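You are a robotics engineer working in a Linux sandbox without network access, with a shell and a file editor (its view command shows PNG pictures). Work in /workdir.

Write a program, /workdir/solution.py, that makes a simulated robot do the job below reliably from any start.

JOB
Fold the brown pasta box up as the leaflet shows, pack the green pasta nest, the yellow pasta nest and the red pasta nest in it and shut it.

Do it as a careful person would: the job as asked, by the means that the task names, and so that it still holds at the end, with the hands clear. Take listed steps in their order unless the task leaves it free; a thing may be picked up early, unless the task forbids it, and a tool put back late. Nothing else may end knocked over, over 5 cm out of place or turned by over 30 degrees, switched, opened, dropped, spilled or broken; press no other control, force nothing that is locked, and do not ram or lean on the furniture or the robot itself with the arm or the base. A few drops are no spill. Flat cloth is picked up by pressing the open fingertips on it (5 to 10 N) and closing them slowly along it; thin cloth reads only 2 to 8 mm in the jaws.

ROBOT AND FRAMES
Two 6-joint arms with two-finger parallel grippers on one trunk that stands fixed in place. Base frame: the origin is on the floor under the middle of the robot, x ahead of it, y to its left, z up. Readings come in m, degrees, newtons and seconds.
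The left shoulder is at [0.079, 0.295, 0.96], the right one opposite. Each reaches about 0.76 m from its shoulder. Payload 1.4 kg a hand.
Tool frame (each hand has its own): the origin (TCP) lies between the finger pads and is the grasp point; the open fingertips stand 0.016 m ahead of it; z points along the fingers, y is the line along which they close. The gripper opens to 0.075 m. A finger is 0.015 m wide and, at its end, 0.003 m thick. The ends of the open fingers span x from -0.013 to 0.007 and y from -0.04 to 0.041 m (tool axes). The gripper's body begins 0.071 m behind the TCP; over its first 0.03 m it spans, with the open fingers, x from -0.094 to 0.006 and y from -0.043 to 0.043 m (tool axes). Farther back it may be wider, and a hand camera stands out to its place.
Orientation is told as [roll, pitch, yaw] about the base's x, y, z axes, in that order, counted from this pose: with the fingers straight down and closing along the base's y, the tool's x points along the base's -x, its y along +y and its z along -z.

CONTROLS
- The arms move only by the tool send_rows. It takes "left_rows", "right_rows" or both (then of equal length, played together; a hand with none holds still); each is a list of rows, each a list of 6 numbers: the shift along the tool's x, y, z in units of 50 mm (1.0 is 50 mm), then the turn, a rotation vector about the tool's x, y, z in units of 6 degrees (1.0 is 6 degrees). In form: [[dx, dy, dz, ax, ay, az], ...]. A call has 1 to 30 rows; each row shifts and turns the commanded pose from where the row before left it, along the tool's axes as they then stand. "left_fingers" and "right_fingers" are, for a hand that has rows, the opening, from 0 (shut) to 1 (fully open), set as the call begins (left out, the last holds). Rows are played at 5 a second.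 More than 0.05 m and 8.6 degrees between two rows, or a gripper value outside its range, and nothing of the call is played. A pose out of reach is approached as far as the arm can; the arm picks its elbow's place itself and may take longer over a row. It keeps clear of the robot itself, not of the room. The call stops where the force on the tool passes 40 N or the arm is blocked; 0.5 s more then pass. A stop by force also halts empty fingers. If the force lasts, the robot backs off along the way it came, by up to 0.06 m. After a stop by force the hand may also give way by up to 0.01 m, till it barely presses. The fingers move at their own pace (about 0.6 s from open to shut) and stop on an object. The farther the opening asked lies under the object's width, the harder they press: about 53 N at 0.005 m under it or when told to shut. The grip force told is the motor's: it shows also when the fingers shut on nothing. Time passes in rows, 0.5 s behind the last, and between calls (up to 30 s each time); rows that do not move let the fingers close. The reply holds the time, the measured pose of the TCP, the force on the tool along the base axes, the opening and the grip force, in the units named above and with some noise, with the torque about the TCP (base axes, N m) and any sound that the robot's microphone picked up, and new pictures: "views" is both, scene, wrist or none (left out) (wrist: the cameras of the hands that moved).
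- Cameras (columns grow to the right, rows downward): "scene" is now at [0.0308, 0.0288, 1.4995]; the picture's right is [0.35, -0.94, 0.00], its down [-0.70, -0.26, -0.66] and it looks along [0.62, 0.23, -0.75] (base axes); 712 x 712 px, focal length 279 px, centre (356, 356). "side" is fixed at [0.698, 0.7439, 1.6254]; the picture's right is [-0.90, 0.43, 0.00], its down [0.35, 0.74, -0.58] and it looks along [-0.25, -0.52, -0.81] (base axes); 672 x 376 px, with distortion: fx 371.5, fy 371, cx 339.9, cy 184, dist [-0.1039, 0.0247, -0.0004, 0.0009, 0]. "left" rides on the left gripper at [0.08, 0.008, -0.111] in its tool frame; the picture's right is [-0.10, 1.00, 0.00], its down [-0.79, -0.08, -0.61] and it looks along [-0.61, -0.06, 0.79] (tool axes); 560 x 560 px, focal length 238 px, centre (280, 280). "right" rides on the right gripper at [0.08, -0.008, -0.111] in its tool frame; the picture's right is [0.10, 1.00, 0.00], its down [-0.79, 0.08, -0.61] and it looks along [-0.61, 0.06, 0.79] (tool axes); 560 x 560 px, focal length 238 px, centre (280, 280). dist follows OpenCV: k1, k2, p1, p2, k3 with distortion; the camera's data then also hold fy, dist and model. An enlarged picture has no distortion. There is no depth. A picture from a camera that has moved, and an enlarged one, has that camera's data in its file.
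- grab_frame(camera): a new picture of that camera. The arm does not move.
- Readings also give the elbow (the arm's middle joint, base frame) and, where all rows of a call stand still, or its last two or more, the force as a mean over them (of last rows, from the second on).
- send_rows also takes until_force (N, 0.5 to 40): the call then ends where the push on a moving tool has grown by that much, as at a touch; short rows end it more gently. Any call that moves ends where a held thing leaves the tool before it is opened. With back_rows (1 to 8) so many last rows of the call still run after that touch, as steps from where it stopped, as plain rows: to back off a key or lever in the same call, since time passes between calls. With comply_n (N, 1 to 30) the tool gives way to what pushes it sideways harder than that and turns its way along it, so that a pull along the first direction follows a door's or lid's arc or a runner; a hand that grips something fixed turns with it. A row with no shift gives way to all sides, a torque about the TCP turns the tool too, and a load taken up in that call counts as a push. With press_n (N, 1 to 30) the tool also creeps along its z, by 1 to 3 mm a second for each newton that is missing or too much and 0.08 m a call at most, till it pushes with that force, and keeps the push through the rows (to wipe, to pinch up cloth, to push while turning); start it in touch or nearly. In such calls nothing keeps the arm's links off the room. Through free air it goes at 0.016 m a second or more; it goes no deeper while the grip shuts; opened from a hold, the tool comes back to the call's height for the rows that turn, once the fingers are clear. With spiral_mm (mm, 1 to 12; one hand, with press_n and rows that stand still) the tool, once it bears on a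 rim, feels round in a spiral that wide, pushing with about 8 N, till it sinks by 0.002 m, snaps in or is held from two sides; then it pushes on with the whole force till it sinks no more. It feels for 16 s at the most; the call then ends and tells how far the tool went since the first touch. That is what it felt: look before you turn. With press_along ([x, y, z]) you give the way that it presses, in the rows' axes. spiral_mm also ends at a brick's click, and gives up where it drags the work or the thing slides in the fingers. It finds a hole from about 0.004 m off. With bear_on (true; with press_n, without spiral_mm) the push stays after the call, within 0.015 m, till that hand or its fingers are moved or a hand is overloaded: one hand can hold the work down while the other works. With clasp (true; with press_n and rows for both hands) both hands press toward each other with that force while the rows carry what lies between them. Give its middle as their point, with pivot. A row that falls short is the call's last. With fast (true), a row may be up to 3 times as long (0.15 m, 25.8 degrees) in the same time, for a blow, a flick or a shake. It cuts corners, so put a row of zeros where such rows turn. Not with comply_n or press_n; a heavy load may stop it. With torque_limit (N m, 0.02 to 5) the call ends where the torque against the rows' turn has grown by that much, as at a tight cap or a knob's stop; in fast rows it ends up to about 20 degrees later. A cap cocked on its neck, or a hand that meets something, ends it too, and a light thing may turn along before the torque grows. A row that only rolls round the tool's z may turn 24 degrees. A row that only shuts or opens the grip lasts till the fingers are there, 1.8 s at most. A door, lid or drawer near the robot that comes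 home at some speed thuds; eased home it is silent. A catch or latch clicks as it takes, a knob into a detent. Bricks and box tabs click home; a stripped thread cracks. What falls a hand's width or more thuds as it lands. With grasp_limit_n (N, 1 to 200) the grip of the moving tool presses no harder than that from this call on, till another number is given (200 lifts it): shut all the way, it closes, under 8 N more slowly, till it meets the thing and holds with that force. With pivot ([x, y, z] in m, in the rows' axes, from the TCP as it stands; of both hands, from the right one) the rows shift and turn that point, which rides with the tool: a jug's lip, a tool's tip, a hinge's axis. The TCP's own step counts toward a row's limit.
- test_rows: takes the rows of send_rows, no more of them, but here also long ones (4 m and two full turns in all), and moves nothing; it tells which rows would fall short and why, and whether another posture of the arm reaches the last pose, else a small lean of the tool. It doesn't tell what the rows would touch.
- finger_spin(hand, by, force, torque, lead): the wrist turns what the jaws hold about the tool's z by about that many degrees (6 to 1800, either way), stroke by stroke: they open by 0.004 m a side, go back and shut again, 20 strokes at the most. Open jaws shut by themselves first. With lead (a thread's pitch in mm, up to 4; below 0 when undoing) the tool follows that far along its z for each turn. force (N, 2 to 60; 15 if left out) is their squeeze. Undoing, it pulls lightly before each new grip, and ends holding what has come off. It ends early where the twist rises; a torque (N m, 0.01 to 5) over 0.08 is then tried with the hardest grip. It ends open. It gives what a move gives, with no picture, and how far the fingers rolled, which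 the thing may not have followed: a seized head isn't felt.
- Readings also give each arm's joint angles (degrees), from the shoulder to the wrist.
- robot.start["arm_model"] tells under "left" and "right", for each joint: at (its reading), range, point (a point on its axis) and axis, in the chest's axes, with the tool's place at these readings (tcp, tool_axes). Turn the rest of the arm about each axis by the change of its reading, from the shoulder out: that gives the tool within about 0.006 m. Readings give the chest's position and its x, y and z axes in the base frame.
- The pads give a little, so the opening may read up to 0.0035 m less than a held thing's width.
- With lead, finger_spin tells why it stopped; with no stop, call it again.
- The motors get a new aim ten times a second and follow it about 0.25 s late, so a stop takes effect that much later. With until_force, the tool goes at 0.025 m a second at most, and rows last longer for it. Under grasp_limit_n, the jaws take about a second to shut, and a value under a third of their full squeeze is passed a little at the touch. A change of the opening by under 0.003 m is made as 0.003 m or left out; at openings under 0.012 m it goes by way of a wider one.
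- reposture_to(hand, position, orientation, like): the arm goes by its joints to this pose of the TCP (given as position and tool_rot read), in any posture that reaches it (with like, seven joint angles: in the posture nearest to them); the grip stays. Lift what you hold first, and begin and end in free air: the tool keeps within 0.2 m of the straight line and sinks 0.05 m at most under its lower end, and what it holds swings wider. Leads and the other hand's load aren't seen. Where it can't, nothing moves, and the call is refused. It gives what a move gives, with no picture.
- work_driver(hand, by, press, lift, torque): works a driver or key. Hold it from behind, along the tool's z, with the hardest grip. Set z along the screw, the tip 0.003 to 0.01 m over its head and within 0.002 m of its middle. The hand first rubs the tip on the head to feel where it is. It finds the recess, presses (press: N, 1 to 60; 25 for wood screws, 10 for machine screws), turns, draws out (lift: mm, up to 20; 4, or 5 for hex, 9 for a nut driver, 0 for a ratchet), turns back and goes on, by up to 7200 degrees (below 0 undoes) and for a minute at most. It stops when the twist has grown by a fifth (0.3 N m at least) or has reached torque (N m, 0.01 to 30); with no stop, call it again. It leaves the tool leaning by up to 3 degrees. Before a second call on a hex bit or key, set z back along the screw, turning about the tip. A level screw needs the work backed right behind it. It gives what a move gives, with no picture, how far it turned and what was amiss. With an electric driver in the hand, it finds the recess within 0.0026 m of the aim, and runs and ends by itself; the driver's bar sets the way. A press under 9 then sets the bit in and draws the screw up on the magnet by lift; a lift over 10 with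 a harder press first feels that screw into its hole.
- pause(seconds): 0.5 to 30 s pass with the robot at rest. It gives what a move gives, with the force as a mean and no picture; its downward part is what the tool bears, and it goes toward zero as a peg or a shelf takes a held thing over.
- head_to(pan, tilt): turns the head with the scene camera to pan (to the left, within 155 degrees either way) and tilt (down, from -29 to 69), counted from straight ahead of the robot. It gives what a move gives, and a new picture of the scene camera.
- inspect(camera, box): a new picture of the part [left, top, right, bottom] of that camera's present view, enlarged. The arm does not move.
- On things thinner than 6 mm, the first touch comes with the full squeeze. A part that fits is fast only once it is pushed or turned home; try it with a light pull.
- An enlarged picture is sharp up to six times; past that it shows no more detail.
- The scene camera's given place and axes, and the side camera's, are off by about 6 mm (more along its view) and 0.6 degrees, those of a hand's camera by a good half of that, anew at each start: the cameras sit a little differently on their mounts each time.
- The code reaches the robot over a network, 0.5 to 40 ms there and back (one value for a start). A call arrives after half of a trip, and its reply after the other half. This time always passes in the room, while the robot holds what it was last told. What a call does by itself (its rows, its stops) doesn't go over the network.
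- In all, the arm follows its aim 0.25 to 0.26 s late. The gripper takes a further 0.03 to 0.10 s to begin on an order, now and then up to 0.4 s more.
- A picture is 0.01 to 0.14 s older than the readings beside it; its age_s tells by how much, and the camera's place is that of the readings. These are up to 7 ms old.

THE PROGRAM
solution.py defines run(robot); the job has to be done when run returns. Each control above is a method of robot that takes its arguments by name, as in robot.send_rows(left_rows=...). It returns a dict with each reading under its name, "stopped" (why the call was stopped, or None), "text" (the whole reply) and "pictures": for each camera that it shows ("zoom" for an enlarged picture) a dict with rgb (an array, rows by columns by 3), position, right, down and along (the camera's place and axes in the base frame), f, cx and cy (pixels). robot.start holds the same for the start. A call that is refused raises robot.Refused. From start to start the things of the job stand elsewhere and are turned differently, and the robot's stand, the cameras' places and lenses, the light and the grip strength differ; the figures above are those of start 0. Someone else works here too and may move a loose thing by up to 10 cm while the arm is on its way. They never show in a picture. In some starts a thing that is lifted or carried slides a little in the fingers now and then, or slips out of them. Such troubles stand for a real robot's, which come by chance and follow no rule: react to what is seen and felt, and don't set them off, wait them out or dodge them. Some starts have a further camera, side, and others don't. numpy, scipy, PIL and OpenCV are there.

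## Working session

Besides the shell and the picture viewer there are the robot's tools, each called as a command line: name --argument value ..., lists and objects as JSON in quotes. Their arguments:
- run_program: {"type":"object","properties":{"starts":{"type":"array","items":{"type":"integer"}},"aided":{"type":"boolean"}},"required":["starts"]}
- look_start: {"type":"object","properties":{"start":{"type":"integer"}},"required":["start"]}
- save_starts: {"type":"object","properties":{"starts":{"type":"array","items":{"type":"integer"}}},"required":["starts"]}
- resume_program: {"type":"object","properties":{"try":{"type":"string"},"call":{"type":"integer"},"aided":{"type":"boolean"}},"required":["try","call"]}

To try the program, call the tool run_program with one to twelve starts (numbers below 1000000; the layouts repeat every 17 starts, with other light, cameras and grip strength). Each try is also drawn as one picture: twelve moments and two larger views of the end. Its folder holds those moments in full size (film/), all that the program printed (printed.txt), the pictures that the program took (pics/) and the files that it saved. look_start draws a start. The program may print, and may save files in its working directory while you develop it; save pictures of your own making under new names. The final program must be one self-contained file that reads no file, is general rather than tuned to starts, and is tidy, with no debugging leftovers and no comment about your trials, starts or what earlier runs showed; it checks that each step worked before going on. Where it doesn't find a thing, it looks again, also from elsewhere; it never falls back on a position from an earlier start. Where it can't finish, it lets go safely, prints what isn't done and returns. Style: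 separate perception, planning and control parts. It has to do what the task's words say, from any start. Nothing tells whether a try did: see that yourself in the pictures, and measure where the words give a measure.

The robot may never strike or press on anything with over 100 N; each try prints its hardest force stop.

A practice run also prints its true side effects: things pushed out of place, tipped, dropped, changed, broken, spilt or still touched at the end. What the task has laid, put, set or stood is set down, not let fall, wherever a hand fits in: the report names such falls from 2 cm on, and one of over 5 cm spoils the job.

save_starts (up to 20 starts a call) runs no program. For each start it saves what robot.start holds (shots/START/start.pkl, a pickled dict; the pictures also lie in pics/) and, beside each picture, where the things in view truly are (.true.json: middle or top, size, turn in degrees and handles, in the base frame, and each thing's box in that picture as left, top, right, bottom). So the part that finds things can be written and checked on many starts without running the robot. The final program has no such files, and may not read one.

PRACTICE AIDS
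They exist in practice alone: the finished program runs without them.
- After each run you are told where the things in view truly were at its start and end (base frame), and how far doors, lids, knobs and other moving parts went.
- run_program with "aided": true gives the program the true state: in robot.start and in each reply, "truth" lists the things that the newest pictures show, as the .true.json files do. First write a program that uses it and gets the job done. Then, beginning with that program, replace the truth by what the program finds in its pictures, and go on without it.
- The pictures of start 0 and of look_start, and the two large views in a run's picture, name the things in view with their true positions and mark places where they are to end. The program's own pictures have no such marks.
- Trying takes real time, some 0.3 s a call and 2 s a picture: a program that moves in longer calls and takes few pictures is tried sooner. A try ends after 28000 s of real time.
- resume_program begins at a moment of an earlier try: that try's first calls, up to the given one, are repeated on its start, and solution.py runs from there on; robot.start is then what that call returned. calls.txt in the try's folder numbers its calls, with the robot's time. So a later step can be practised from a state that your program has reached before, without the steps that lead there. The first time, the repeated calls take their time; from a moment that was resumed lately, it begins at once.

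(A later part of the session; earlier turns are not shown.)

run_program --starts '[139,120,124,125,126,128,129,130]' --aided false

```text
start 139: the program ran to its end; ended at 1210 s after 577 calls; force stops 0; side effects: none; picture: runs/094_start139/film.png
truly, at the start (base frame, m): brown pasta box middle [0.476, 0.171, 0.751], turned 0.0 degrees; green pasta nest middle [0.352, -0.139, 0.771], turned -95.0 degrees; brown pasta box inside top [0.476, 0.173, 0.753], turned 0.0 degrees; yellow pasta nest middle [0.442, -0.148, 0.771], turned -45.0 degrees; red pasta nest middle [0.531, -0.156, 0.771], turned 5.0 degrees; brown pasta box left side middle [0.36, 0.171, 0.751], turned to 0.0 degrees (shut 90.0, open 0.0); brown pasta box left front ear middle [0.36, 0.069, 0.751], turned to -0.0 degrees (shut 90.0, open 0.0); brown pasta box left back ear middle [0.361, 0.271, 0.751], turned to 0.0 degrees (shut 90.0, open 0.0); brown pasta box front wall middle [0.476, 0.07, 0.751], turned to -0.0 degrees (shut 90.0, open 0.0); brown pasta box back wall middle [0.476, 0.272, 0.751], turned to -0.0 degrees (shut 90.0, open 0.0); brown pasta box left lid wing middle [0.371, 0.371, 0.751], turned to 0.0 degrees (shut 90.0, open 0.0); brown pasta box wall top middle [0.476, 0.043, 0.751], turned to -0.0 degrees (shut 90.0, open 0.0); brown pasta box inner wall middle [0.476, 0.016, 0.751], turned to 0.0 degrees (shut 90.0, open 0.0); brown pasta box lid middle [0.476, 0.367, 0.751], turned to 0.0 degrees (shut 90.0, open 0.0); brown pasta box right side middle [0.592, 0.171, 0.751], turned to 0.0 degrees (shut 90.0, open 0.0); brown pasta box right front ear middle [0.592, 0.069, 0.751], turned to -0.0 degrees (shut 90.0, open 0.0)
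truly, at the end (base frame, m): brown pasta box middle [0.481, 0.062, 0.751], turned 47.0 degrees; green pasta nest middle [0.527, 0.084, 0.765], turned -107.0 degrees; brown pasta box inside top [0.48, 0.063, 0.753], turned 47.0 degrees; yellow pasta nest middle [0.461, 0.015, 0.765], turned -58.0 degrees; red pasta nest middle [0.453, 0.087, 0.765], turned -7.0 degrees; brown pasta box right back ear middle [0.472, 0.159, 0.776], turned to 90.0 degrees (shut 90.0, open 0.0); brown pasta box back wall middle [0.425, 0.115, 0.776], turned to 87.7 degrees (shut 90.0, open 0.0); pasta board middle [0.442, -0.148, 0.754], turned -95.0 degrees; brown pasta box left back ear middle [0.384, 0.064, 0.776], turned to 90.5 degrees (shut 90.0, open 0.0); brown pasta box right lid wing middle [0.537, 0.128, 0.778], turned to 92.5 degrees (shut 90.0, open 0.0); brown pasta box lid middle [0.476, 0.066, 0.796], turned to 95.0 degrees (shut 90.0, open 0.0); brown pasta box right side middle [0.544, 0.128, 0.776], turned to 89.7 degrees (shut 90.0, open 0.0)
truly, parts that move: brown pasta box left side turns from 90 (shut) to 0 (open) degrees: 0 at the start, 0 to 134.8 on the way, 89.5 at the end; brown pasta box left front ear turns from 90 (shut) to 0 (open) degrees: -0 at the start, -1.1 to 135.9 on the way, 89.6 at the end; brown pasta box left back ear turns from 90 (shut) to 0 (open) degrees: 0 at the start, -1.1 to 168.2 on the way, 90.5 at the end; brown pasta box front wall turns from 90 (shut) to 0 (open) degrees: -0 at the start, -0 to 93.8 on the way, 89.5 at the end; brown pasta box back wall turns from 90 (shut) to 0 (open) degrees: -0 at the start, -0.1 to 90.6 on the way, 87.7 at the end; brown pasta box left lid wing turns from 90 (shut) to 0 (open) degrees: 0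 at the start, 0 to 165.4 on the way, 95.8 at the end; brown pasta box wall top turns from 90 (shut) to 0 (open) degrees: -0 at the start, -0 to 98.2 on the way, 81.4 at the end; brown pasta box inner wall turns from 90 (shut) to 0 (open) degrees: 0 at the start, -0.6 to 108.4 on the way, 97.6 at the end
The nests are packed and the box is shut.

start 120: the program ran to its end; ended at 1119 s after 556 calls; force stops 0; side effects: none; picture: runs/094_start120/film.png
truly, at the start (base frame, m): brown pasta box middle [0.357, 0.104, 0.751], turned 45.0 degrees; green pasta nest middle [0.549, -0.174, 0.771], turned -36.0 degrees; brown pasta box inside top [0.356, 0.105, 0.753], turned 45.0 degrees; yellow pasta nest middle [0.602, -0.102, 0.771], turned 14.0 degrees; red pasta nest middle [0.655, -0.029, 0.771], turned 64.0 degrees; brown pasta box back wall middle [0.286, 0.175, 0.751], turned to -0.0 degrees (shut 90.0, open 0.0); brown pasta box left front ear middle [0.348, -0.05, 0.751], turned to -0.0 degrees (shut 90.0, open 0.0); brown pasta box left back ear middle [0.204, 0.093, 0.751], turned to 0.0 degrees (shut 90.0, open 0.0); brown pasta box left side middle [0.275, 0.022, 0.751], turned to 0.0 degrees (shut 90.0, open 0.0); brown pasta box right back ear middle [0.368, 0.257, 0.751], turned to 0.0 degrees (shut 90.0, open 0.0); brown pasta box right side middle [0.439, 0.186, 0.751], turned to 0.0 degrees (shut 90.0, open 0.0); brown pasta box lid middle [0.218, 0.243, 0.751], turned to 0.0 degrees (shut 90.0, open 0.0); brown pasta box front wall middle [0.428, 0.033, 0.751], turned to -0.0 degrees (shut 90.0, open 0.0); brown pasta box left lid wing middle [0.141, 0.171, 0.751], turned to 0.0 degrees (shut 90.0, open 0.0); brown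 pasta box wall top middle [0.448, 0.014, 0.751], turned to -0.0 degrees (shut 90.0, open 0.0); brown pasta box right lid wing middle [0.29, 0.32, 0.751], turned to 0.0 degrees (shut 90.0, open 0.0)
truly, at the end (base frame, m): brown pasta box middle [0.491, 0.112, 0.751], turned 31.0 degrees; green pasta nest middle [0.539, 0.122, 0.765], turned -87.0 degrees; brown pasta box inside top [0.49, 0.114, 0.753], turned 31.0 degrees; yellow pasta nest middle [0.46, 0.075, 0.765], turned 1.0 degrees; red pasta nest middle [0.472, 0.145, 0.765], turned 35.0 degrees; box leaflet middle [0.475, 0.461, 0.883], turned -48.0 degrees; brown pasta box back wall middle [0.451, 0.179, 0.776], turned to 87.7 degrees (shut 90.0, open 0.0); brown pasta box right back ear middle [0.509, 0.208, 0.776], turned to 91.0 degrees (shut 90.0, open 0.0); brown pasta box left back ear middle [0.398, 0.142, 0.776], turned to 90.7 degrees (shut 90.0, open 0.0); brown pasta box lid middle [0.487, 0.118, 0.796], turned to 94.9 degrees (shut 90.0, open 0.0); brown pasta box right lid wing middle [0.563, 0.161, 0.778], turned to 88.9 degrees (shut 90.0, open 0.0); brown pasta box left lid wing middle [0.414, 0.072, 0.778], turned to 91.4 degrees (shut 90.0, open 0.0); brown pasta box right side middle [0.569, 0.16, 0.776], turned to 89.7 degrees (shut 90.0, open 0.0); brown pasta box left side middle [0.412, 0.065, 0.776], turned to 89.7 degrees (shut 90.0, open 0.0)
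truly, parts that move: brown pasta box back wall turns from 90 (shut) to 0 (open) degrees: -0 at the start, -0.1 to 90.8 on the way, 87.7 at the end; brown pasta box left front ear turns from 90 (shut) to 0 (open) degrees: -0 at the start, -2.4 to 135.2 on the way, 89.6 at the end; brown pasta box left back ear turns from 90 (shut) to 0 (open) degrees: 0 at the start, -2.4 to 164 on the way, 90.7 at the end; brown pasta box left side turns from 90 (shut) to 0 (open) degrees: 0 at the start, 0 to 135.6 on the way, 89.7 at the end; brown pasta box right back ear turns from 90 (shut) to 0 (open) degrees: 0 at the start, -1.8 to 166.2 on the way, 91 at the end; brown pasta box right side turns from 90 (shut) to 0 (open) degrees: 0 at the start, 0 to 135.2 on the way, 89.7 at the end; brown pasta box lid turns from 90 (shut) to 0 (open) degrees: 0 at the start, -0.2 to 94.9 on the way, 94.9 at the end; brown pasta box front wall turns from 90 (shut) to 0 (open) degrees: -0 at the start, -4.7 to 93.5 on the way, 89.5 at the end
The nests are packed and the box is shut.

start 124: the program ran to its end; ended at 1040 s after 528 calls; force stops 0; side effects: none; picture: runs/094_start124/film.png
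truly, at the start (base frame, m): brown pasta box middle [0.357, 0.104, 0.751], turned 45.0 degrees; green pasta nest middle [0.534, -0.176, 0.771], turned -40.0 degrees; brown pasta box inside top [0.356, 0.105, 0.753], turned 45.0 degrees; yellow pasta nest middle [0.591, -0.107, 0.771], turned 10.0 degrees; red pasta nest middle [0.648, -0.037, 0.771], turned 60.0 degrees; brown pasta box back wall middle [0.286, 0.175, 0.751], turned to -0.0 degrees (shut 90.0, open 0.0); brown pasta box left side middle [0.275, 0.022, 0.751], turned to 0.0 degrees (shut 90.0, open 0.0); brown pasta box left back ear middle [0.204, 0.093, 0.751], turned to 0.0 degrees (shut 90.0, open 0.0); brown pasta box front wall middle [0.428, 0.033, 0.751], turned to -0.0 degrees (shut 90.0, open 0.0); brown pasta box right side middle [0.439, 0.186, 0.751], turned to 0.0 degrees (shut 90.0, open 0.0); brown pasta box left front ear middle [0.348, -0.05, 0.751], turned to -0.0 degrees (shut 90.0, open 0.0); brown pasta box wall top middle [0.448, 0.014, 0.751], turned to -0.0 degrees (shut 90.0, open 0.0); brown pasta box right back ear middle [0.368, 0.257, 0.751], turned to 0.0 degrees (shut 90.0, open 0.0); brown pasta box lid middle [0.218, 0.243, 0.751], turned to 0.0 degrees (shut 90.0, open 0.0); brown pasta box inner wall middle [0.467, -0.006, 0.751], turned to 0.0 degrees (shut 90.0, open 0.0); brown pasta box left lid wing middle [0.141, 0.171, 0.751], turned to 0.0 degrees (shut 90.0, open 0.0)
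truly, at the end (base frame, m): brown pasta box middle [0.484, 0.068, 0.751], turned 45.0 degrees; green pasta nest middle [0.529, 0.086, 0.765], turned -43.0 degrees; brown pasta box inside top [0.483, 0.069, 0.753], turned 45.0 degrees; yellow pasta nest middle [0.457, 0.093, 0.765], turned 10.0 degrees; red pasta nest middle [0.463, 0.021, 0.765], turned 59.0 degrees; box leaflet middle [0.49, 0.466, 0.883], turned -45.0 degrees; brown pasta box right back ear middle [0.478, 0.165, 0.776], turned to 89.4 degrees (shut 90.0, open 0.0); brown pasta box back wall middle [0.429, 0.123, 0.776], turned to 87.5 degrees (shut 90.0, open 0.0); brown pasta box left back ear middle [0.386, 0.074, 0.776], turned to 89.4 degrees (shut 90.0, open 0.0); brown pasta box lid middle [0.479, 0.073, 0.797], turned to 94.8 degrees (shut 90.0, open 0.0); brown pasta box right lid wing middle [0.542, 0.132, 0.778], turned to 91.7 degrees (shut 90.0, open 0.0); brown pasta box right side middle [0.549, 0.132, 0.776], turned to 89.7 degrees (shut 90.0, open 0.0)
truly, parts that move: brown pasta box back wall turns from 90 (shut) to 0 (open) degrees: -0 at the start, -0.1 to 90.6 on the way, 87.5 at the end; brown pasta box left side turns from 90 (shut) to 0 (open) degrees: 0 at the start, 0 to 135.5 on the way, 89 at the end; brown pasta box left back ear turns from 90 (shut) to 0 (open) degrees: 0 at the start, -2.3 to 156.2 on the way, 89.4 at the end; brown pasta box front wall turns from 90 (shut) to 0 (open) degrees: -0 at the start, -0 to 93.3 on the way, 89.5 at the end; brown pasta box right side turns from 90 (shut) to 0 (open) degrees: 0 at the start, 0 to 136.5 on the way, 89.7 at the end; brown pasta box left front ear turns from 90 (shut) to 0 (open) degrees: -0 at the start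, -2.3 to 137.5 on the way, 89.6 at the end; brown pasta box wall top turns from 90 (shut) to 0 (open) degrees: -0 at the start, -0 to 98.4 on the way, 80.5 at the end; brown pasta box right back ear turns from 90 (shut) to 0 (open) degrees: 0 at the start, -4.1 to 159.3 on the way, 89.4 at the end
The nests are packed and the box is shut.

start 125: the program ran to its end; ended at 1140 s after 550 calls; force stops 0; side effects: none; picture: runs/094_start125/film.png
truly, at the start (base frame, m): brown pasta box middle [0.428, 0.104, 0.751], turned 45.0 degrees; green pasta nest middle [0.578, -0.204, 0.771], turned -48.0 degrees; brown pasta box inside top [0.426, 0.106, 0.753], turned 45.0 degrees; yellow pasta nest middle [0.644, -0.143, 0.771], turned 2.0 degrees; red pasta nest middle [0.711, -0.083, 0.771], turned 52.0 degrees; brown pasta box left back ear middle [0.275, 0.093, 0.751], turned to 0.0 degrees (shut 90.0, open 0.0); brown pasta box left side middle [0.346, 0.023, 0.751], turned to 0.0 degrees (shut 90.0, open 0.0); brown pasta box back wall middle [0.356, 0.176, 0.751], turned to -0.0 degrees (shut 90.0, open 0.0); brown pasta box left lid wing middle [0.212, 0.171, 0.751], turned to 0.0 degrees (shut 90.0, open 0.0); brown pasta box left front ear middle [0.418, -0.05, 0.751], turned to -0.0 degrees (shut 90.0, open 0.0); brown pasta box lid middle [0.289, 0.243, 0.751], turned to 0.0 degrees (shut 90.0, open 0.0); brown pasta box front wall middle [0.499, 0.033, 0.751], turned to -0.0 degrees (shut 90.0, open 0.0); brown pasta box right back ear middle [0.438, 0.257, 0.751], turned to 0.0 degrees (shut 90.0, open 0.0); brown pasta box wall top middle [0.518, 0.014, 0.751], turned to -0.0 degrees (shut 90.0, open 0.0); brown pasta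 box right side middle [0.509, 0.186, 0.751], turned to 0.0 degrees (shut 90.0, open 0.0); brown pasta box inner wall middle [0.537, -0.005, 0.751], turned to 0.0 degrees (shut 90.0, open 0.0)
truly, at the end (base frame, m): brown pasta box middle [0.479, 0.07, 0.751], turned 47.0 degrees; green pasta nest middle [0.52, 0.091, 0.765], turned -51.0 degrees; brown pasta box inside top [0.478, 0.071, 0.753], turned 47.0 degrees; yellow pasta nest middle [0.459, 0.023, 0.765], turned 2.0 degrees; red pasta nest middle [0.454, 0.095, 0.765], turned 53.0 degrees; box leaflet middle [0.501, 0.494, 0.883], turned -40.0 degrees; brown pasta box right back ear middle [0.469, 0.167, 0.776], turned to 90.5 degrees (shut 90.0, open 0.0); brown pasta box back wall middle [0.422, 0.122, 0.776], turned to 87.9 degrees (shut 90.0, open 0.0); brown pasta box left back ear middle [0.382, 0.071, 0.776], turned to 90.6 degrees (shut 90.0, open 0.0); brown pasta box right lid wing middle [0.535, 0.137, 0.778], turned to 89.1 degrees (shut 90.0, open 0.0); brown pasta box lid middle [0.474, 0.074, 0.796], turned to 94.8 degrees (shut 90.0, open 0.0); brown pasta box right side middle [0.541, 0.137, 0.776], turned to 89.7 degrees (shut 90.0, open 0.0)
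truly, parts that move: brown pasta box left back ear turns from 90 (shut) to 0 (open) degrees: 0 at the start, -4.3 to 162.4 on the way, 90.6 at the end; brown pasta box left side turns from 90 (shut) to 0 (open) degrees: 0 at the start, 0 to 136.6 on the way, 89.4 at the end; brown pasta box back wall turns from 90 (shut) to 0 (open) degrees: -0 at the start, -0.1 to 90.7 on the way, 87.9 at the end; brown pasta box left lid wing turns from 90 (shut) to 0 (open) degrees: 0 at the start, 0 to 159.6 on the way, 91.7 at the end; brown pasta box left front ear turns from 90 (shut) to 0 (open) degrees: -0 at the start, -4.3 to 136.6 on the way, 89.6 at the end; brown pasta box lid turns from 90 (shut) to 0 (open) degrees: 0 at the start, -0.1 to 95.1 on the way, 94.8 at the end; brown pasta box front wall turns from 90 (shut) to 0 (open) degrees: -0 at the start, -0 to 93.3 on the way, 89.5 at the end; brown pasta box right back ear turns from 90 (shut) to 0 (open) degrees: 0 at the start, -5.3 to 156.5 on the way, 90.5 at the end
The nests are packed and the box is shut.

start 126: the program ran to its end; ended at 1128 s after 535 calls; force stops 0; side effects: none; picture: runs/094_start126/film.png
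truly, at the start (base frame, m): brown pasta box middle [0.463, 0.14, 0.751], turned 45.0 degrees; green pasta nest middle [0.604, -0.176, 0.771], turned -36.0 degrees; brown pasta box inside top [0.462, 0.141, 0.753], turned 45.0 degrees; yellow pasta nest middle [0.657, -0.103, 0.771], turned 14.0 degrees; red pasta nest middle [0.711, -0.03, 0.771], turned 64.0 degrees; brown pasta box back wall middle [0.392, 0.211, 0.751], turned to -0.0 degrees (shut 90.0, open 0.0); brown pasta box left back ear middle [0.31, 0.129, 0.751], turned to 0.0 degrees (shut 90.0, open 0.0); brown pasta box lid middle [0.324, 0.278, 0.751], turned to 0.0 degrees (shut 90.0, open 0.0); brown pasta box left lid wing middle [0.247, 0.206, 0.751], turned to 0.0 degrees (shut 90.0, open 0.0); brown pasta box left side middle [0.381, 0.058, 0.751], turned to 0.0 degrees (shut 90.0, open 0.0); brown pasta box right back ear middle [0.474, 0.292, 0.751], turned to 0.0 degrees (shut 90.0, open 0.0); brown pasta box right lid wing middle [0.396, 0.355, 0.751], turned to 0.0 degrees (shut 90.0, open 0.0); brown pasta box lid flap middle [0.26, 0.343, 0.751], turned to 0.0 degrees (shut 90.0, open 0.0); brown pasta box right side middle [0.545, 0.222, 0.751], turned to 0.0 degrees (shut 90.0, open 0.0); brown pasta box front wall middle [0.534, 0.068, 0.751], turned to -0.0 degrees (shut 90.0, open 0.0); brown pasta box left front ear middle [0.454, -0.014, 0.751], turned to -0.0 degrees (shut 90.0, open 0.0)
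truly, at the end (base frame, m): brown pasta box middle [0.505, 0.085, 0.751], turned 43.0 degrees; green pasta nest middle [0.481, 0.038, 0.765], turned -51.0 degrees; brown pasta box inside top [0.504, 0.087, 0.753], turned 43.0 degrees; yellow pasta nest middle [0.481, 0.113, 0.765], turned -4.0 degrees; red pasta nest middle [0.55, 0.1, 0.765], turned 47.0 degrees; box leaflet middle [0.594, 0.485, 0.883], turned -41.0 degrees; brown pasta box right back ear middle [0.503, 0.183, 0.776], turned to 89.4 degrees (shut 90.0, open 0.0); brown pasta box back wall middle [0.452, 0.142, 0.776], turned to 87.4 degrees (shut 90.0, open 0.0); brown pasta box left back ear middle [0.408, 0.095, 0.776], turned to 89.7 degrees (shut 90.0, open 0.0); brown pasta box lid middle [0.5, 0.09, 0.798], turned to 93.4 degrees (shut 90.0, open 0.0); brown pasta box right lid wing middle [0.565, 0.147, 0.78], turned to 92.2 degrees (shut 90.0, open 0.0); brown pasta box right side middle [0.572, 0.147, 0.776], turned to 89.7 degrees (shut 90.0, open 0.0)
truly, parts that move: brown pasta box back wall turns from 90 (shut) to 0 (open) degrees: -0 at the start, -0.1 to 90.6 on the way, 87.4 at the end; brown pasta box left back ear turns from 90 (shut) to 0 (open) degrees: 0 at the start, -1.7 to 160.6 on the way, 89.7 at the end; brown pasta box lid turns from 90 (shut) to 0 (open) degrees: 0 at the start, 0 to 95.1 on the way, 93.4 at the end; brown pasta box left lid wing turns from 90 (shut) to 0 (open) degrees: 0 at the start, 0 to 155.1 on the way, 89.3 at the end; brown pasta box left side turns from 90 (shut) to 0 (open) degrees: 0 at the start, 0 to 135.2 on the way, 89.3 at the end; brown pasta box right back ear turns from 90 (shut) to 0 (open) degrees: 0 at the start, -4.5 to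 152.4 on the way, 89.4 at the end; brown pasta box right lid wing turns from 90 (shut) to 0 (open) degrees: 0 at the start, 0 to 161.1 on the way, 92.2 at the end; brown pasta box lid flap turns from 90 (shut) to 0 (open) degrees: 0 at the start, 0 to 117.5 on the way, 86.3 at the end
The nests are packed and the box is shut.

start 128: the program ran to its end; ended at 1109 s after 546 calls; force stops 0; side effects: none; picture: runs/094_start128/film.png
truly, at the start (base frame, m): brown pasta box middle [0.392, 0.069, 0.751], turned 45.0 degrees; green pasta nest middle [0.655, -0.325, 0.771], turned 47.0 degrees; brown pasta box inside top [0.391, 0.07, 0.753], turned 45.0 degrees; yellow pasta nest middle [0.589, -0.264, 0.771], turned 97.0 degrees; red pasta nest middle [0.523, -0.202, 0.771], turned 147.0 degrees; brown pasta box left back ear middle [0.24, 0.058, 0.751], turned to 0.0 degrees (shut 90.0, open 0.0); brown pasta box left side middle [0.31, -0.013, 0.751], turned to 0.0 degrees (shut 90.0, open 0.0); brown pasta box back wall middle [0.321, 0.14, 0.751], turned to -0.0 degrees (shut 90.0, open 0.0); brown pasta box left lid wing middle [0.177, 0.135, 0.751], turned to 0.0 degrees (shut 90.0, open 0.0); brown pasta box left front ear middle [0.383, -0.085, 0.751], turned to -0.0 degrees (shut 90.0, open 0.0); brown pasta box lid middle [0.253, 0.208, 0.751], turned to 0.0 degrees (shut 90.0, open 0.0); brown pasta box front wall middle [0.464, -0.002, 0.751], turned to -0.0 degrees (shut 90.0, open 0.0); brown pasta box wall top middle [0.483, -0.022, 0.751], turned to -0.0 degrees (shut 90.0, open 0.0); brown pasta box right back ear middle [0.403, 0.221, 0.751], turned to 0.0 degrees (shut 90.0, open 0.0); brown pasta box right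 side middle [0.474, 0.151, 0.751], turned to 0.0 degrees (shut 90.0, open 0.0); brown pasta box inner wall middle [0.502, -0.041, 0.751], turned to 0.0 degrees (shut 90.0, open 0.0)
truly, at the end (base frame, m): brown pasta box middle [0.411, 0.007, 0.751], turned 14.0 degrees; green pasta nest middle [0.458, 0.002, 0.765], turned 43.0 degrees; brown pasta box inside top [0.411, 0.009, 0.753], turned 14.0 degrees; yellow pasta nest middle [0.398, 0.042, 0.765], turned 96.0 degrees; red pasta nest middle [0.371, -0.023, 0.765], turned 146.0 degrees; box leaflet middle [0.505, 0.453, 0.883], turned -38.0 degrees; brown pasta box left front ear middle [0.369, -0.08, 0.776], turned to 89.6 degrees (shut 90.0, open 0.0); brown pasta box wall top middle [0.43, -0.064, 0.8], turned to 80.7 degrees (shut 90.0, open 0.0); brown pasta box back wall middle [0.392, 0.082, 0.776], turned to 87.7 degrees (shut 90.0, open 0.0); pasta board middle [0.589, -0.264, 0.754], turned 47.0 degrees; brown pasta box left back ear middle [0.331, 0.062, 0.776], turned to 90.0 degrees (shut 90.0, open 0.0); brown pasta box right back ear middle [0.456, 0.094, 0.776], turned to 90.3 degrees (shut 90.0, open 0.0); brown pasta box front wall middle [0.431, -0.067, 0.776], turned to 89.5 degrees (shut 90.0, open 0.0); brown pasta box inner wall middle [0.429, -0.06, 0.777], turned to 98.4 degrees (shut 90.0, open 0.0); brown pasta box lid flap middle [0.428, -0.056, 0.773], turned to 84.8 degrees (shut 90.0, open 0.0)
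truly, parts that move: brown pasta box left back ear turns from 90 (shut) to 0 (open) degrees: 0 at the start, -7.3 to 161.7 on the way, 90 at the end; brown pasta box left side turns from 90 (shut) to 0 (open) degrees: 0 at the start, 0 to 138.1 on the way, 89.5 at the end; brown pasta box back wall turns from 90 (shut) to 0 (open) degrees: -0 at the start, -0.4 to 90.7 on the way, 87.7 at the end; brown pasta box left lid wing turns from 90 (shut) to 0 (open) degrees: 0 at the start, 0 to 156 on the way, 90 at the end; brown pasta box left front ear turns from 90 (shut) to 0 (open) degrees: -0 at the start, -7.4 to 137.3 on the way, 89.6 at the end; brown pasta box lid turns from 90 (shut) to 0 (open) degrees: 0 at the start, 0 to 94.9 on the way, 94.9 at the end; brown pasta box front wall turns from 90 (shut) to 0 (open) degrees: -0 at the start, -2 to 94.3 on the way, 89.5 at the end; brown pasta box wall top turns from 90 (shut) to 0 (open) degrees: -0 at the start, -0 to 100.4 on the way, 80.7 at the end
The nests are packed and the box is shut.

start 129: the program ran to its end; ended at 1266 s after 590 calls; force stops 0; side effects: none; picture: runs/094_start129/film.png
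truly, at the start (base frame, m): brown pasta box middle [0.463, 0.069, 0.751], turned 45.0 degrees; green pasta nest middle [0.593, -0.255, 0.771], turned -46.0 degrees; brown pasta box inside top [0.462, 0.07, 0.753], turned 45.0 degrees; yellow pasta nest middle [0.658, -0.192, 0.771], turned 4.0 degrees; red pasta nest middle [0.723, -0.129, 0.771], turned 54.0 degrees; brown pasta box left back ear middle [0.31, 0.058, 0.751], turned to 0.0 degrees (shut 90.0, open 0.0); brown pasta box back wall middle [0.392, 0.14, 0.751], turned to -0.0 degrees (shut 90.0, open 0.0); brown pasta box left lid wing middle [0.248, 0.135, 0.751], turned to 0.0 degrees (shut 90.0, open 0.0); brown pasta box left side middle [0.381, -0.013, 0.751], turned to 0.0 degrees (shut 90.0, open 0.0); brown pasta box lid middle [0.324, 0.208, 0.751], turned to 0.0 degrees (shut 90.0, open 0.0); brown pasta box lid flap middle [0.26, 0.272, 0.751], turned to 0.0 degrees (shut 90.0, open 0.0); brown pasta box right back ear middle [0.474, 0.221, 0.751], turned to 0.0 degrees (shut 90.0, open 0.0); brown pasta box right lid wing middle [0.396, 0.284, 0.751], turned to 0.0 degrees (shut 90.0, open 0.0); brown pasta box left front ear middle [0.454, -0.085, 0.751], turned to -0.0 degrees (shut 90.0, open 0.0); brown pasta box front wall middle [0.534, -0.002, 0.751], turned to -0.0 degrees (shut 90.0, open 0.0); brown pasta box right side middle [0.545, 0.151, 0.751], turned to 0.0 degrees (shut 90.0, open 0.0)
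truly, at the end (base frame, m): brown pasta box middle [0.502, 0.037, 0.751], turned 43.0 degrees; green pasta nest middle [0.475, 0.062, 0.765], turned -46.0 degrees; brown pasta box inside top [0.501, 0.038, 0.753], turned 43.0 degrees; yellow pasta nest middle [0.479, -0.008, 0.765], turned 4.0 degrees; red pasta nest middle [0.549, 0.055, 0.765], turned 55.0 degrees; box leaflet middle [0.574, 0.436, 0.883], turned -43.0 degrees; brown pasta box right back ear middle [0.499, 0.135, 0.776], turned to 90.5 degrees (shut 90.0, open 0.0); brown pasta box back wall middle [0.449, 0.094, 0.776], turned to 87.6 degrees (shut 90.0, open 0.0)
truly, parts that move: brown pasta box left back ear turns from 90 (shut) to 0 (open) degrees: 0 at the start, -1.7 to 159.8 on the way, 91.1 at the end; brown pasta box back wall turns from 90 (shut) to 0 (open) degrees: -0 at the start, -0.1 to 90.6 on the way, 87.6 at the end; brown pasta box left lid wing turns from 90 (shut) to 0 (open) degrees: 0 at the start, 0 to 163 on the way, 94.5 at the end; brown pasta box left side turns from 90 (shut) to 0 (open) degrees: 0 at the start, 0 to 135.2 on the way, 89.4 at the end; brown pasta box lid turns from 90 (shut) to 0 (open) degrees: 0 at the start, 0 to 94.5 on the way, 94.5 at the end; brown pasta box lid flap turns from 90 (shut) to 0 (open) degrees: 0 at the start, -24 to 114.6 on the way, 85.2 at the end; brown pasta box right back ear turns from 90 (shut) to 0 (open) degrees: 0 at the start, -5.7 to 156.3 on the way, 90.5 at the end; brown pasta box right lid wing turns from 90 (shut) to 0 (open) degrees: 0 at the start, 0 to 159.9 on the way, 91.6 at the end
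The nests are packed and the box is shut.

start 130: the program ran to its end; ended at 1246 s after 597 calls; force stops 0; side effects: none; picture: runs/094_start130/film.png
truly, at the start (base frame, m): brown pasta box middle [0.476, 0.171, 0.751], turned 0.0 degrees; green pasta nest middle [0.417, -0.15, 0.771], turned -93.0 degrees; brown pasta box inside top [0.476, 0.173, 0.753], turned 0.0 degrees; yellow pasta nest middle [0.507, -0.155, 0.771], turned -43.0 degrees; red pasta nest middle [0.597, -0.161, 0.771], turned 7.0 degrees; brown pasta box left side middle [0.36, 0.171, 0.751], turned to 0.0 degrees (shut 90.0, open 0.0); brown pasta box left back ear middle [0.361, 0.271, 0.751], turned to 0.0 degrees (shut 90.0, open 0.0); brown pasta box left front ear middle [0.36, 0.069, 0.751], turned to -0.0 degrees (shut 90.0, open 0.0); brown pasta box back wall middle [0.476, 0.272, 0.751], turned to -0.0 degrees (shut 90.0, open 0.0); brown pasta box front wall middle [0.476, 0.07, 0.751], turned to -0.0 degrees (shut 90.0, open 0.0); brown pasta box left lid wing middle [0.371, 0.371, 0.751], turned to 0.0 degrees (shut 90.0, open 0.0); brown pasta box wall top middle [0.476, 0.043, 0.751], turned to -0.0 degrees (shut 90.0, open 0.0); brown pasta box inner wall middle [0.476, 0.016, 0.751], turned to 0.0 degrees (shut 90.0, open 0.0); brown pasta box lid middle [0.476, 0.367, 0.751], turned to 0.0 degrees (shut 90.0, open 0.0); brown pasta box right side middle [0.592, 0.171, 0.751], turned to 0.0 degrees (shut 90.0, open 0.0); brown pasta box right back ear middle [0.592, 0.271, 0.751], turned to 0.0 degrees (shut 90.0, open 0.0)
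truly, at the end (base frame, m): brown pasta box middle [0.494, 0.062, 0.751], turned 43.0 degrees; green pasta nest middle [0.539, 0.08, 0.765], turned -73.0 degrees; brown pasta box inside top [0.493, 0.063, 0.753], turned 43.0 degrees; yellow pasta nest middle [0.467, 0.085, 0.765], turned -44.0 degrees; red pasta nest middle [0.471, 0.016, 0.765], turned 5.0 degrees; brown pasta box right back ear middle [0.492, 0.159, 0.776], turned to 90.4 degrees (shut 90.0, open 0.0); brown pasta box back wall middle [0.441, 0.119, 0.776], turned to 88.1 degrees (shut 90.0, open 0.0); pasta board middle [0.507, -0.155, 0.754], turned -93.0 degrees; brown pasta box left back ear middle [0.397, 0.071, 0.776], turned to 90.6 degrees (shut 90.0, open 0.0); brown pasta box lid middle [0.49, 0.067, 0.796], turned to 94.6 degrees (shut 90.0, open 0.0)
truly, parts that move: brown pasta box left side turns from 90 (shut) to 0 (open) degrees: 0 at the start, 0 to 133.3 on the way, 88.7 at the end; brown pasta box left back ear turns from 90 (shut) to 0 (open) degrees: 0 at the start, 0 to 166.1 on the way, 90.6 at the end; brown pasta box left front ear turns from 90 (shut) to 0 (open) degrees: -0 at the start, -0 to 132 on the way, 89.6 at the end; brown pasta box back wall turns from 90 (shut) to 0 (open) degrees: -0 at the start, -0.5 to 90.7 on the way, 88.1 at the end; brown pasta box front wall turns from 90 (shut) to 0 (open) degrees: -0 at the start, -0 to 92.9 on the way, 89.5 at the end; brown pasta box left lid wing turns from 90 (shut) to 0 (open) degrees: 0 at the start, 0 to 160.1 on the way, 92.6 at the end; brown pasta box wall top turns from 90 (shut) to 0 (open) degrees: -0 at the start, -0 to 98.5 on the way, 81.3 at the end; brown pasta box inner wall turns from 90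 (shut) to 0 (open) degrees: 0 at the start, -0.5 to 109 on the way, 98.5 at the end
The nests are packed and the box is shut.
```

```bash
cd /workdir && md5sum solution.py; cat dev/ends.py; python dev/ends.py 094
```

```text
0439355f75e37643a8968a7416f9c575  solution.py
import sys, glob, os
from PIL import Image, ImageDraw
dirs = sorted(glob.glob('/workdir/runs/%s_*' % sys.argv[1]))
tiles = []
for d in dirs:
    zooms = sorted(glob.glob(d + '/pics/*zoom*.png'), key=lambda p: int(os.path.basename(p).split('_')[0]))
    row = [Image.open(p).convert('RGB') for p in zooms[-3:]]
    tile = Image.new('RGB', (750, 250))
    for i, im in enumerate(row):
        im.thumbnail((250, 250))
        tile.paste(im, (250 * i, 0))
    ImageDraw.Draw(tile).text((4, 4), os.path.basename(d), fill=(255, 0, 0))
    tiles.append(tile)
out = Image.new('RGB', (1500, 250 * ((len(tiles) + 1) // 2)))
for i, t in enumerate(tiles):
    out.paste(t, (750 * (i % 2), 250 * (i // 2)))
out.save('/tmp/ends.png')
```

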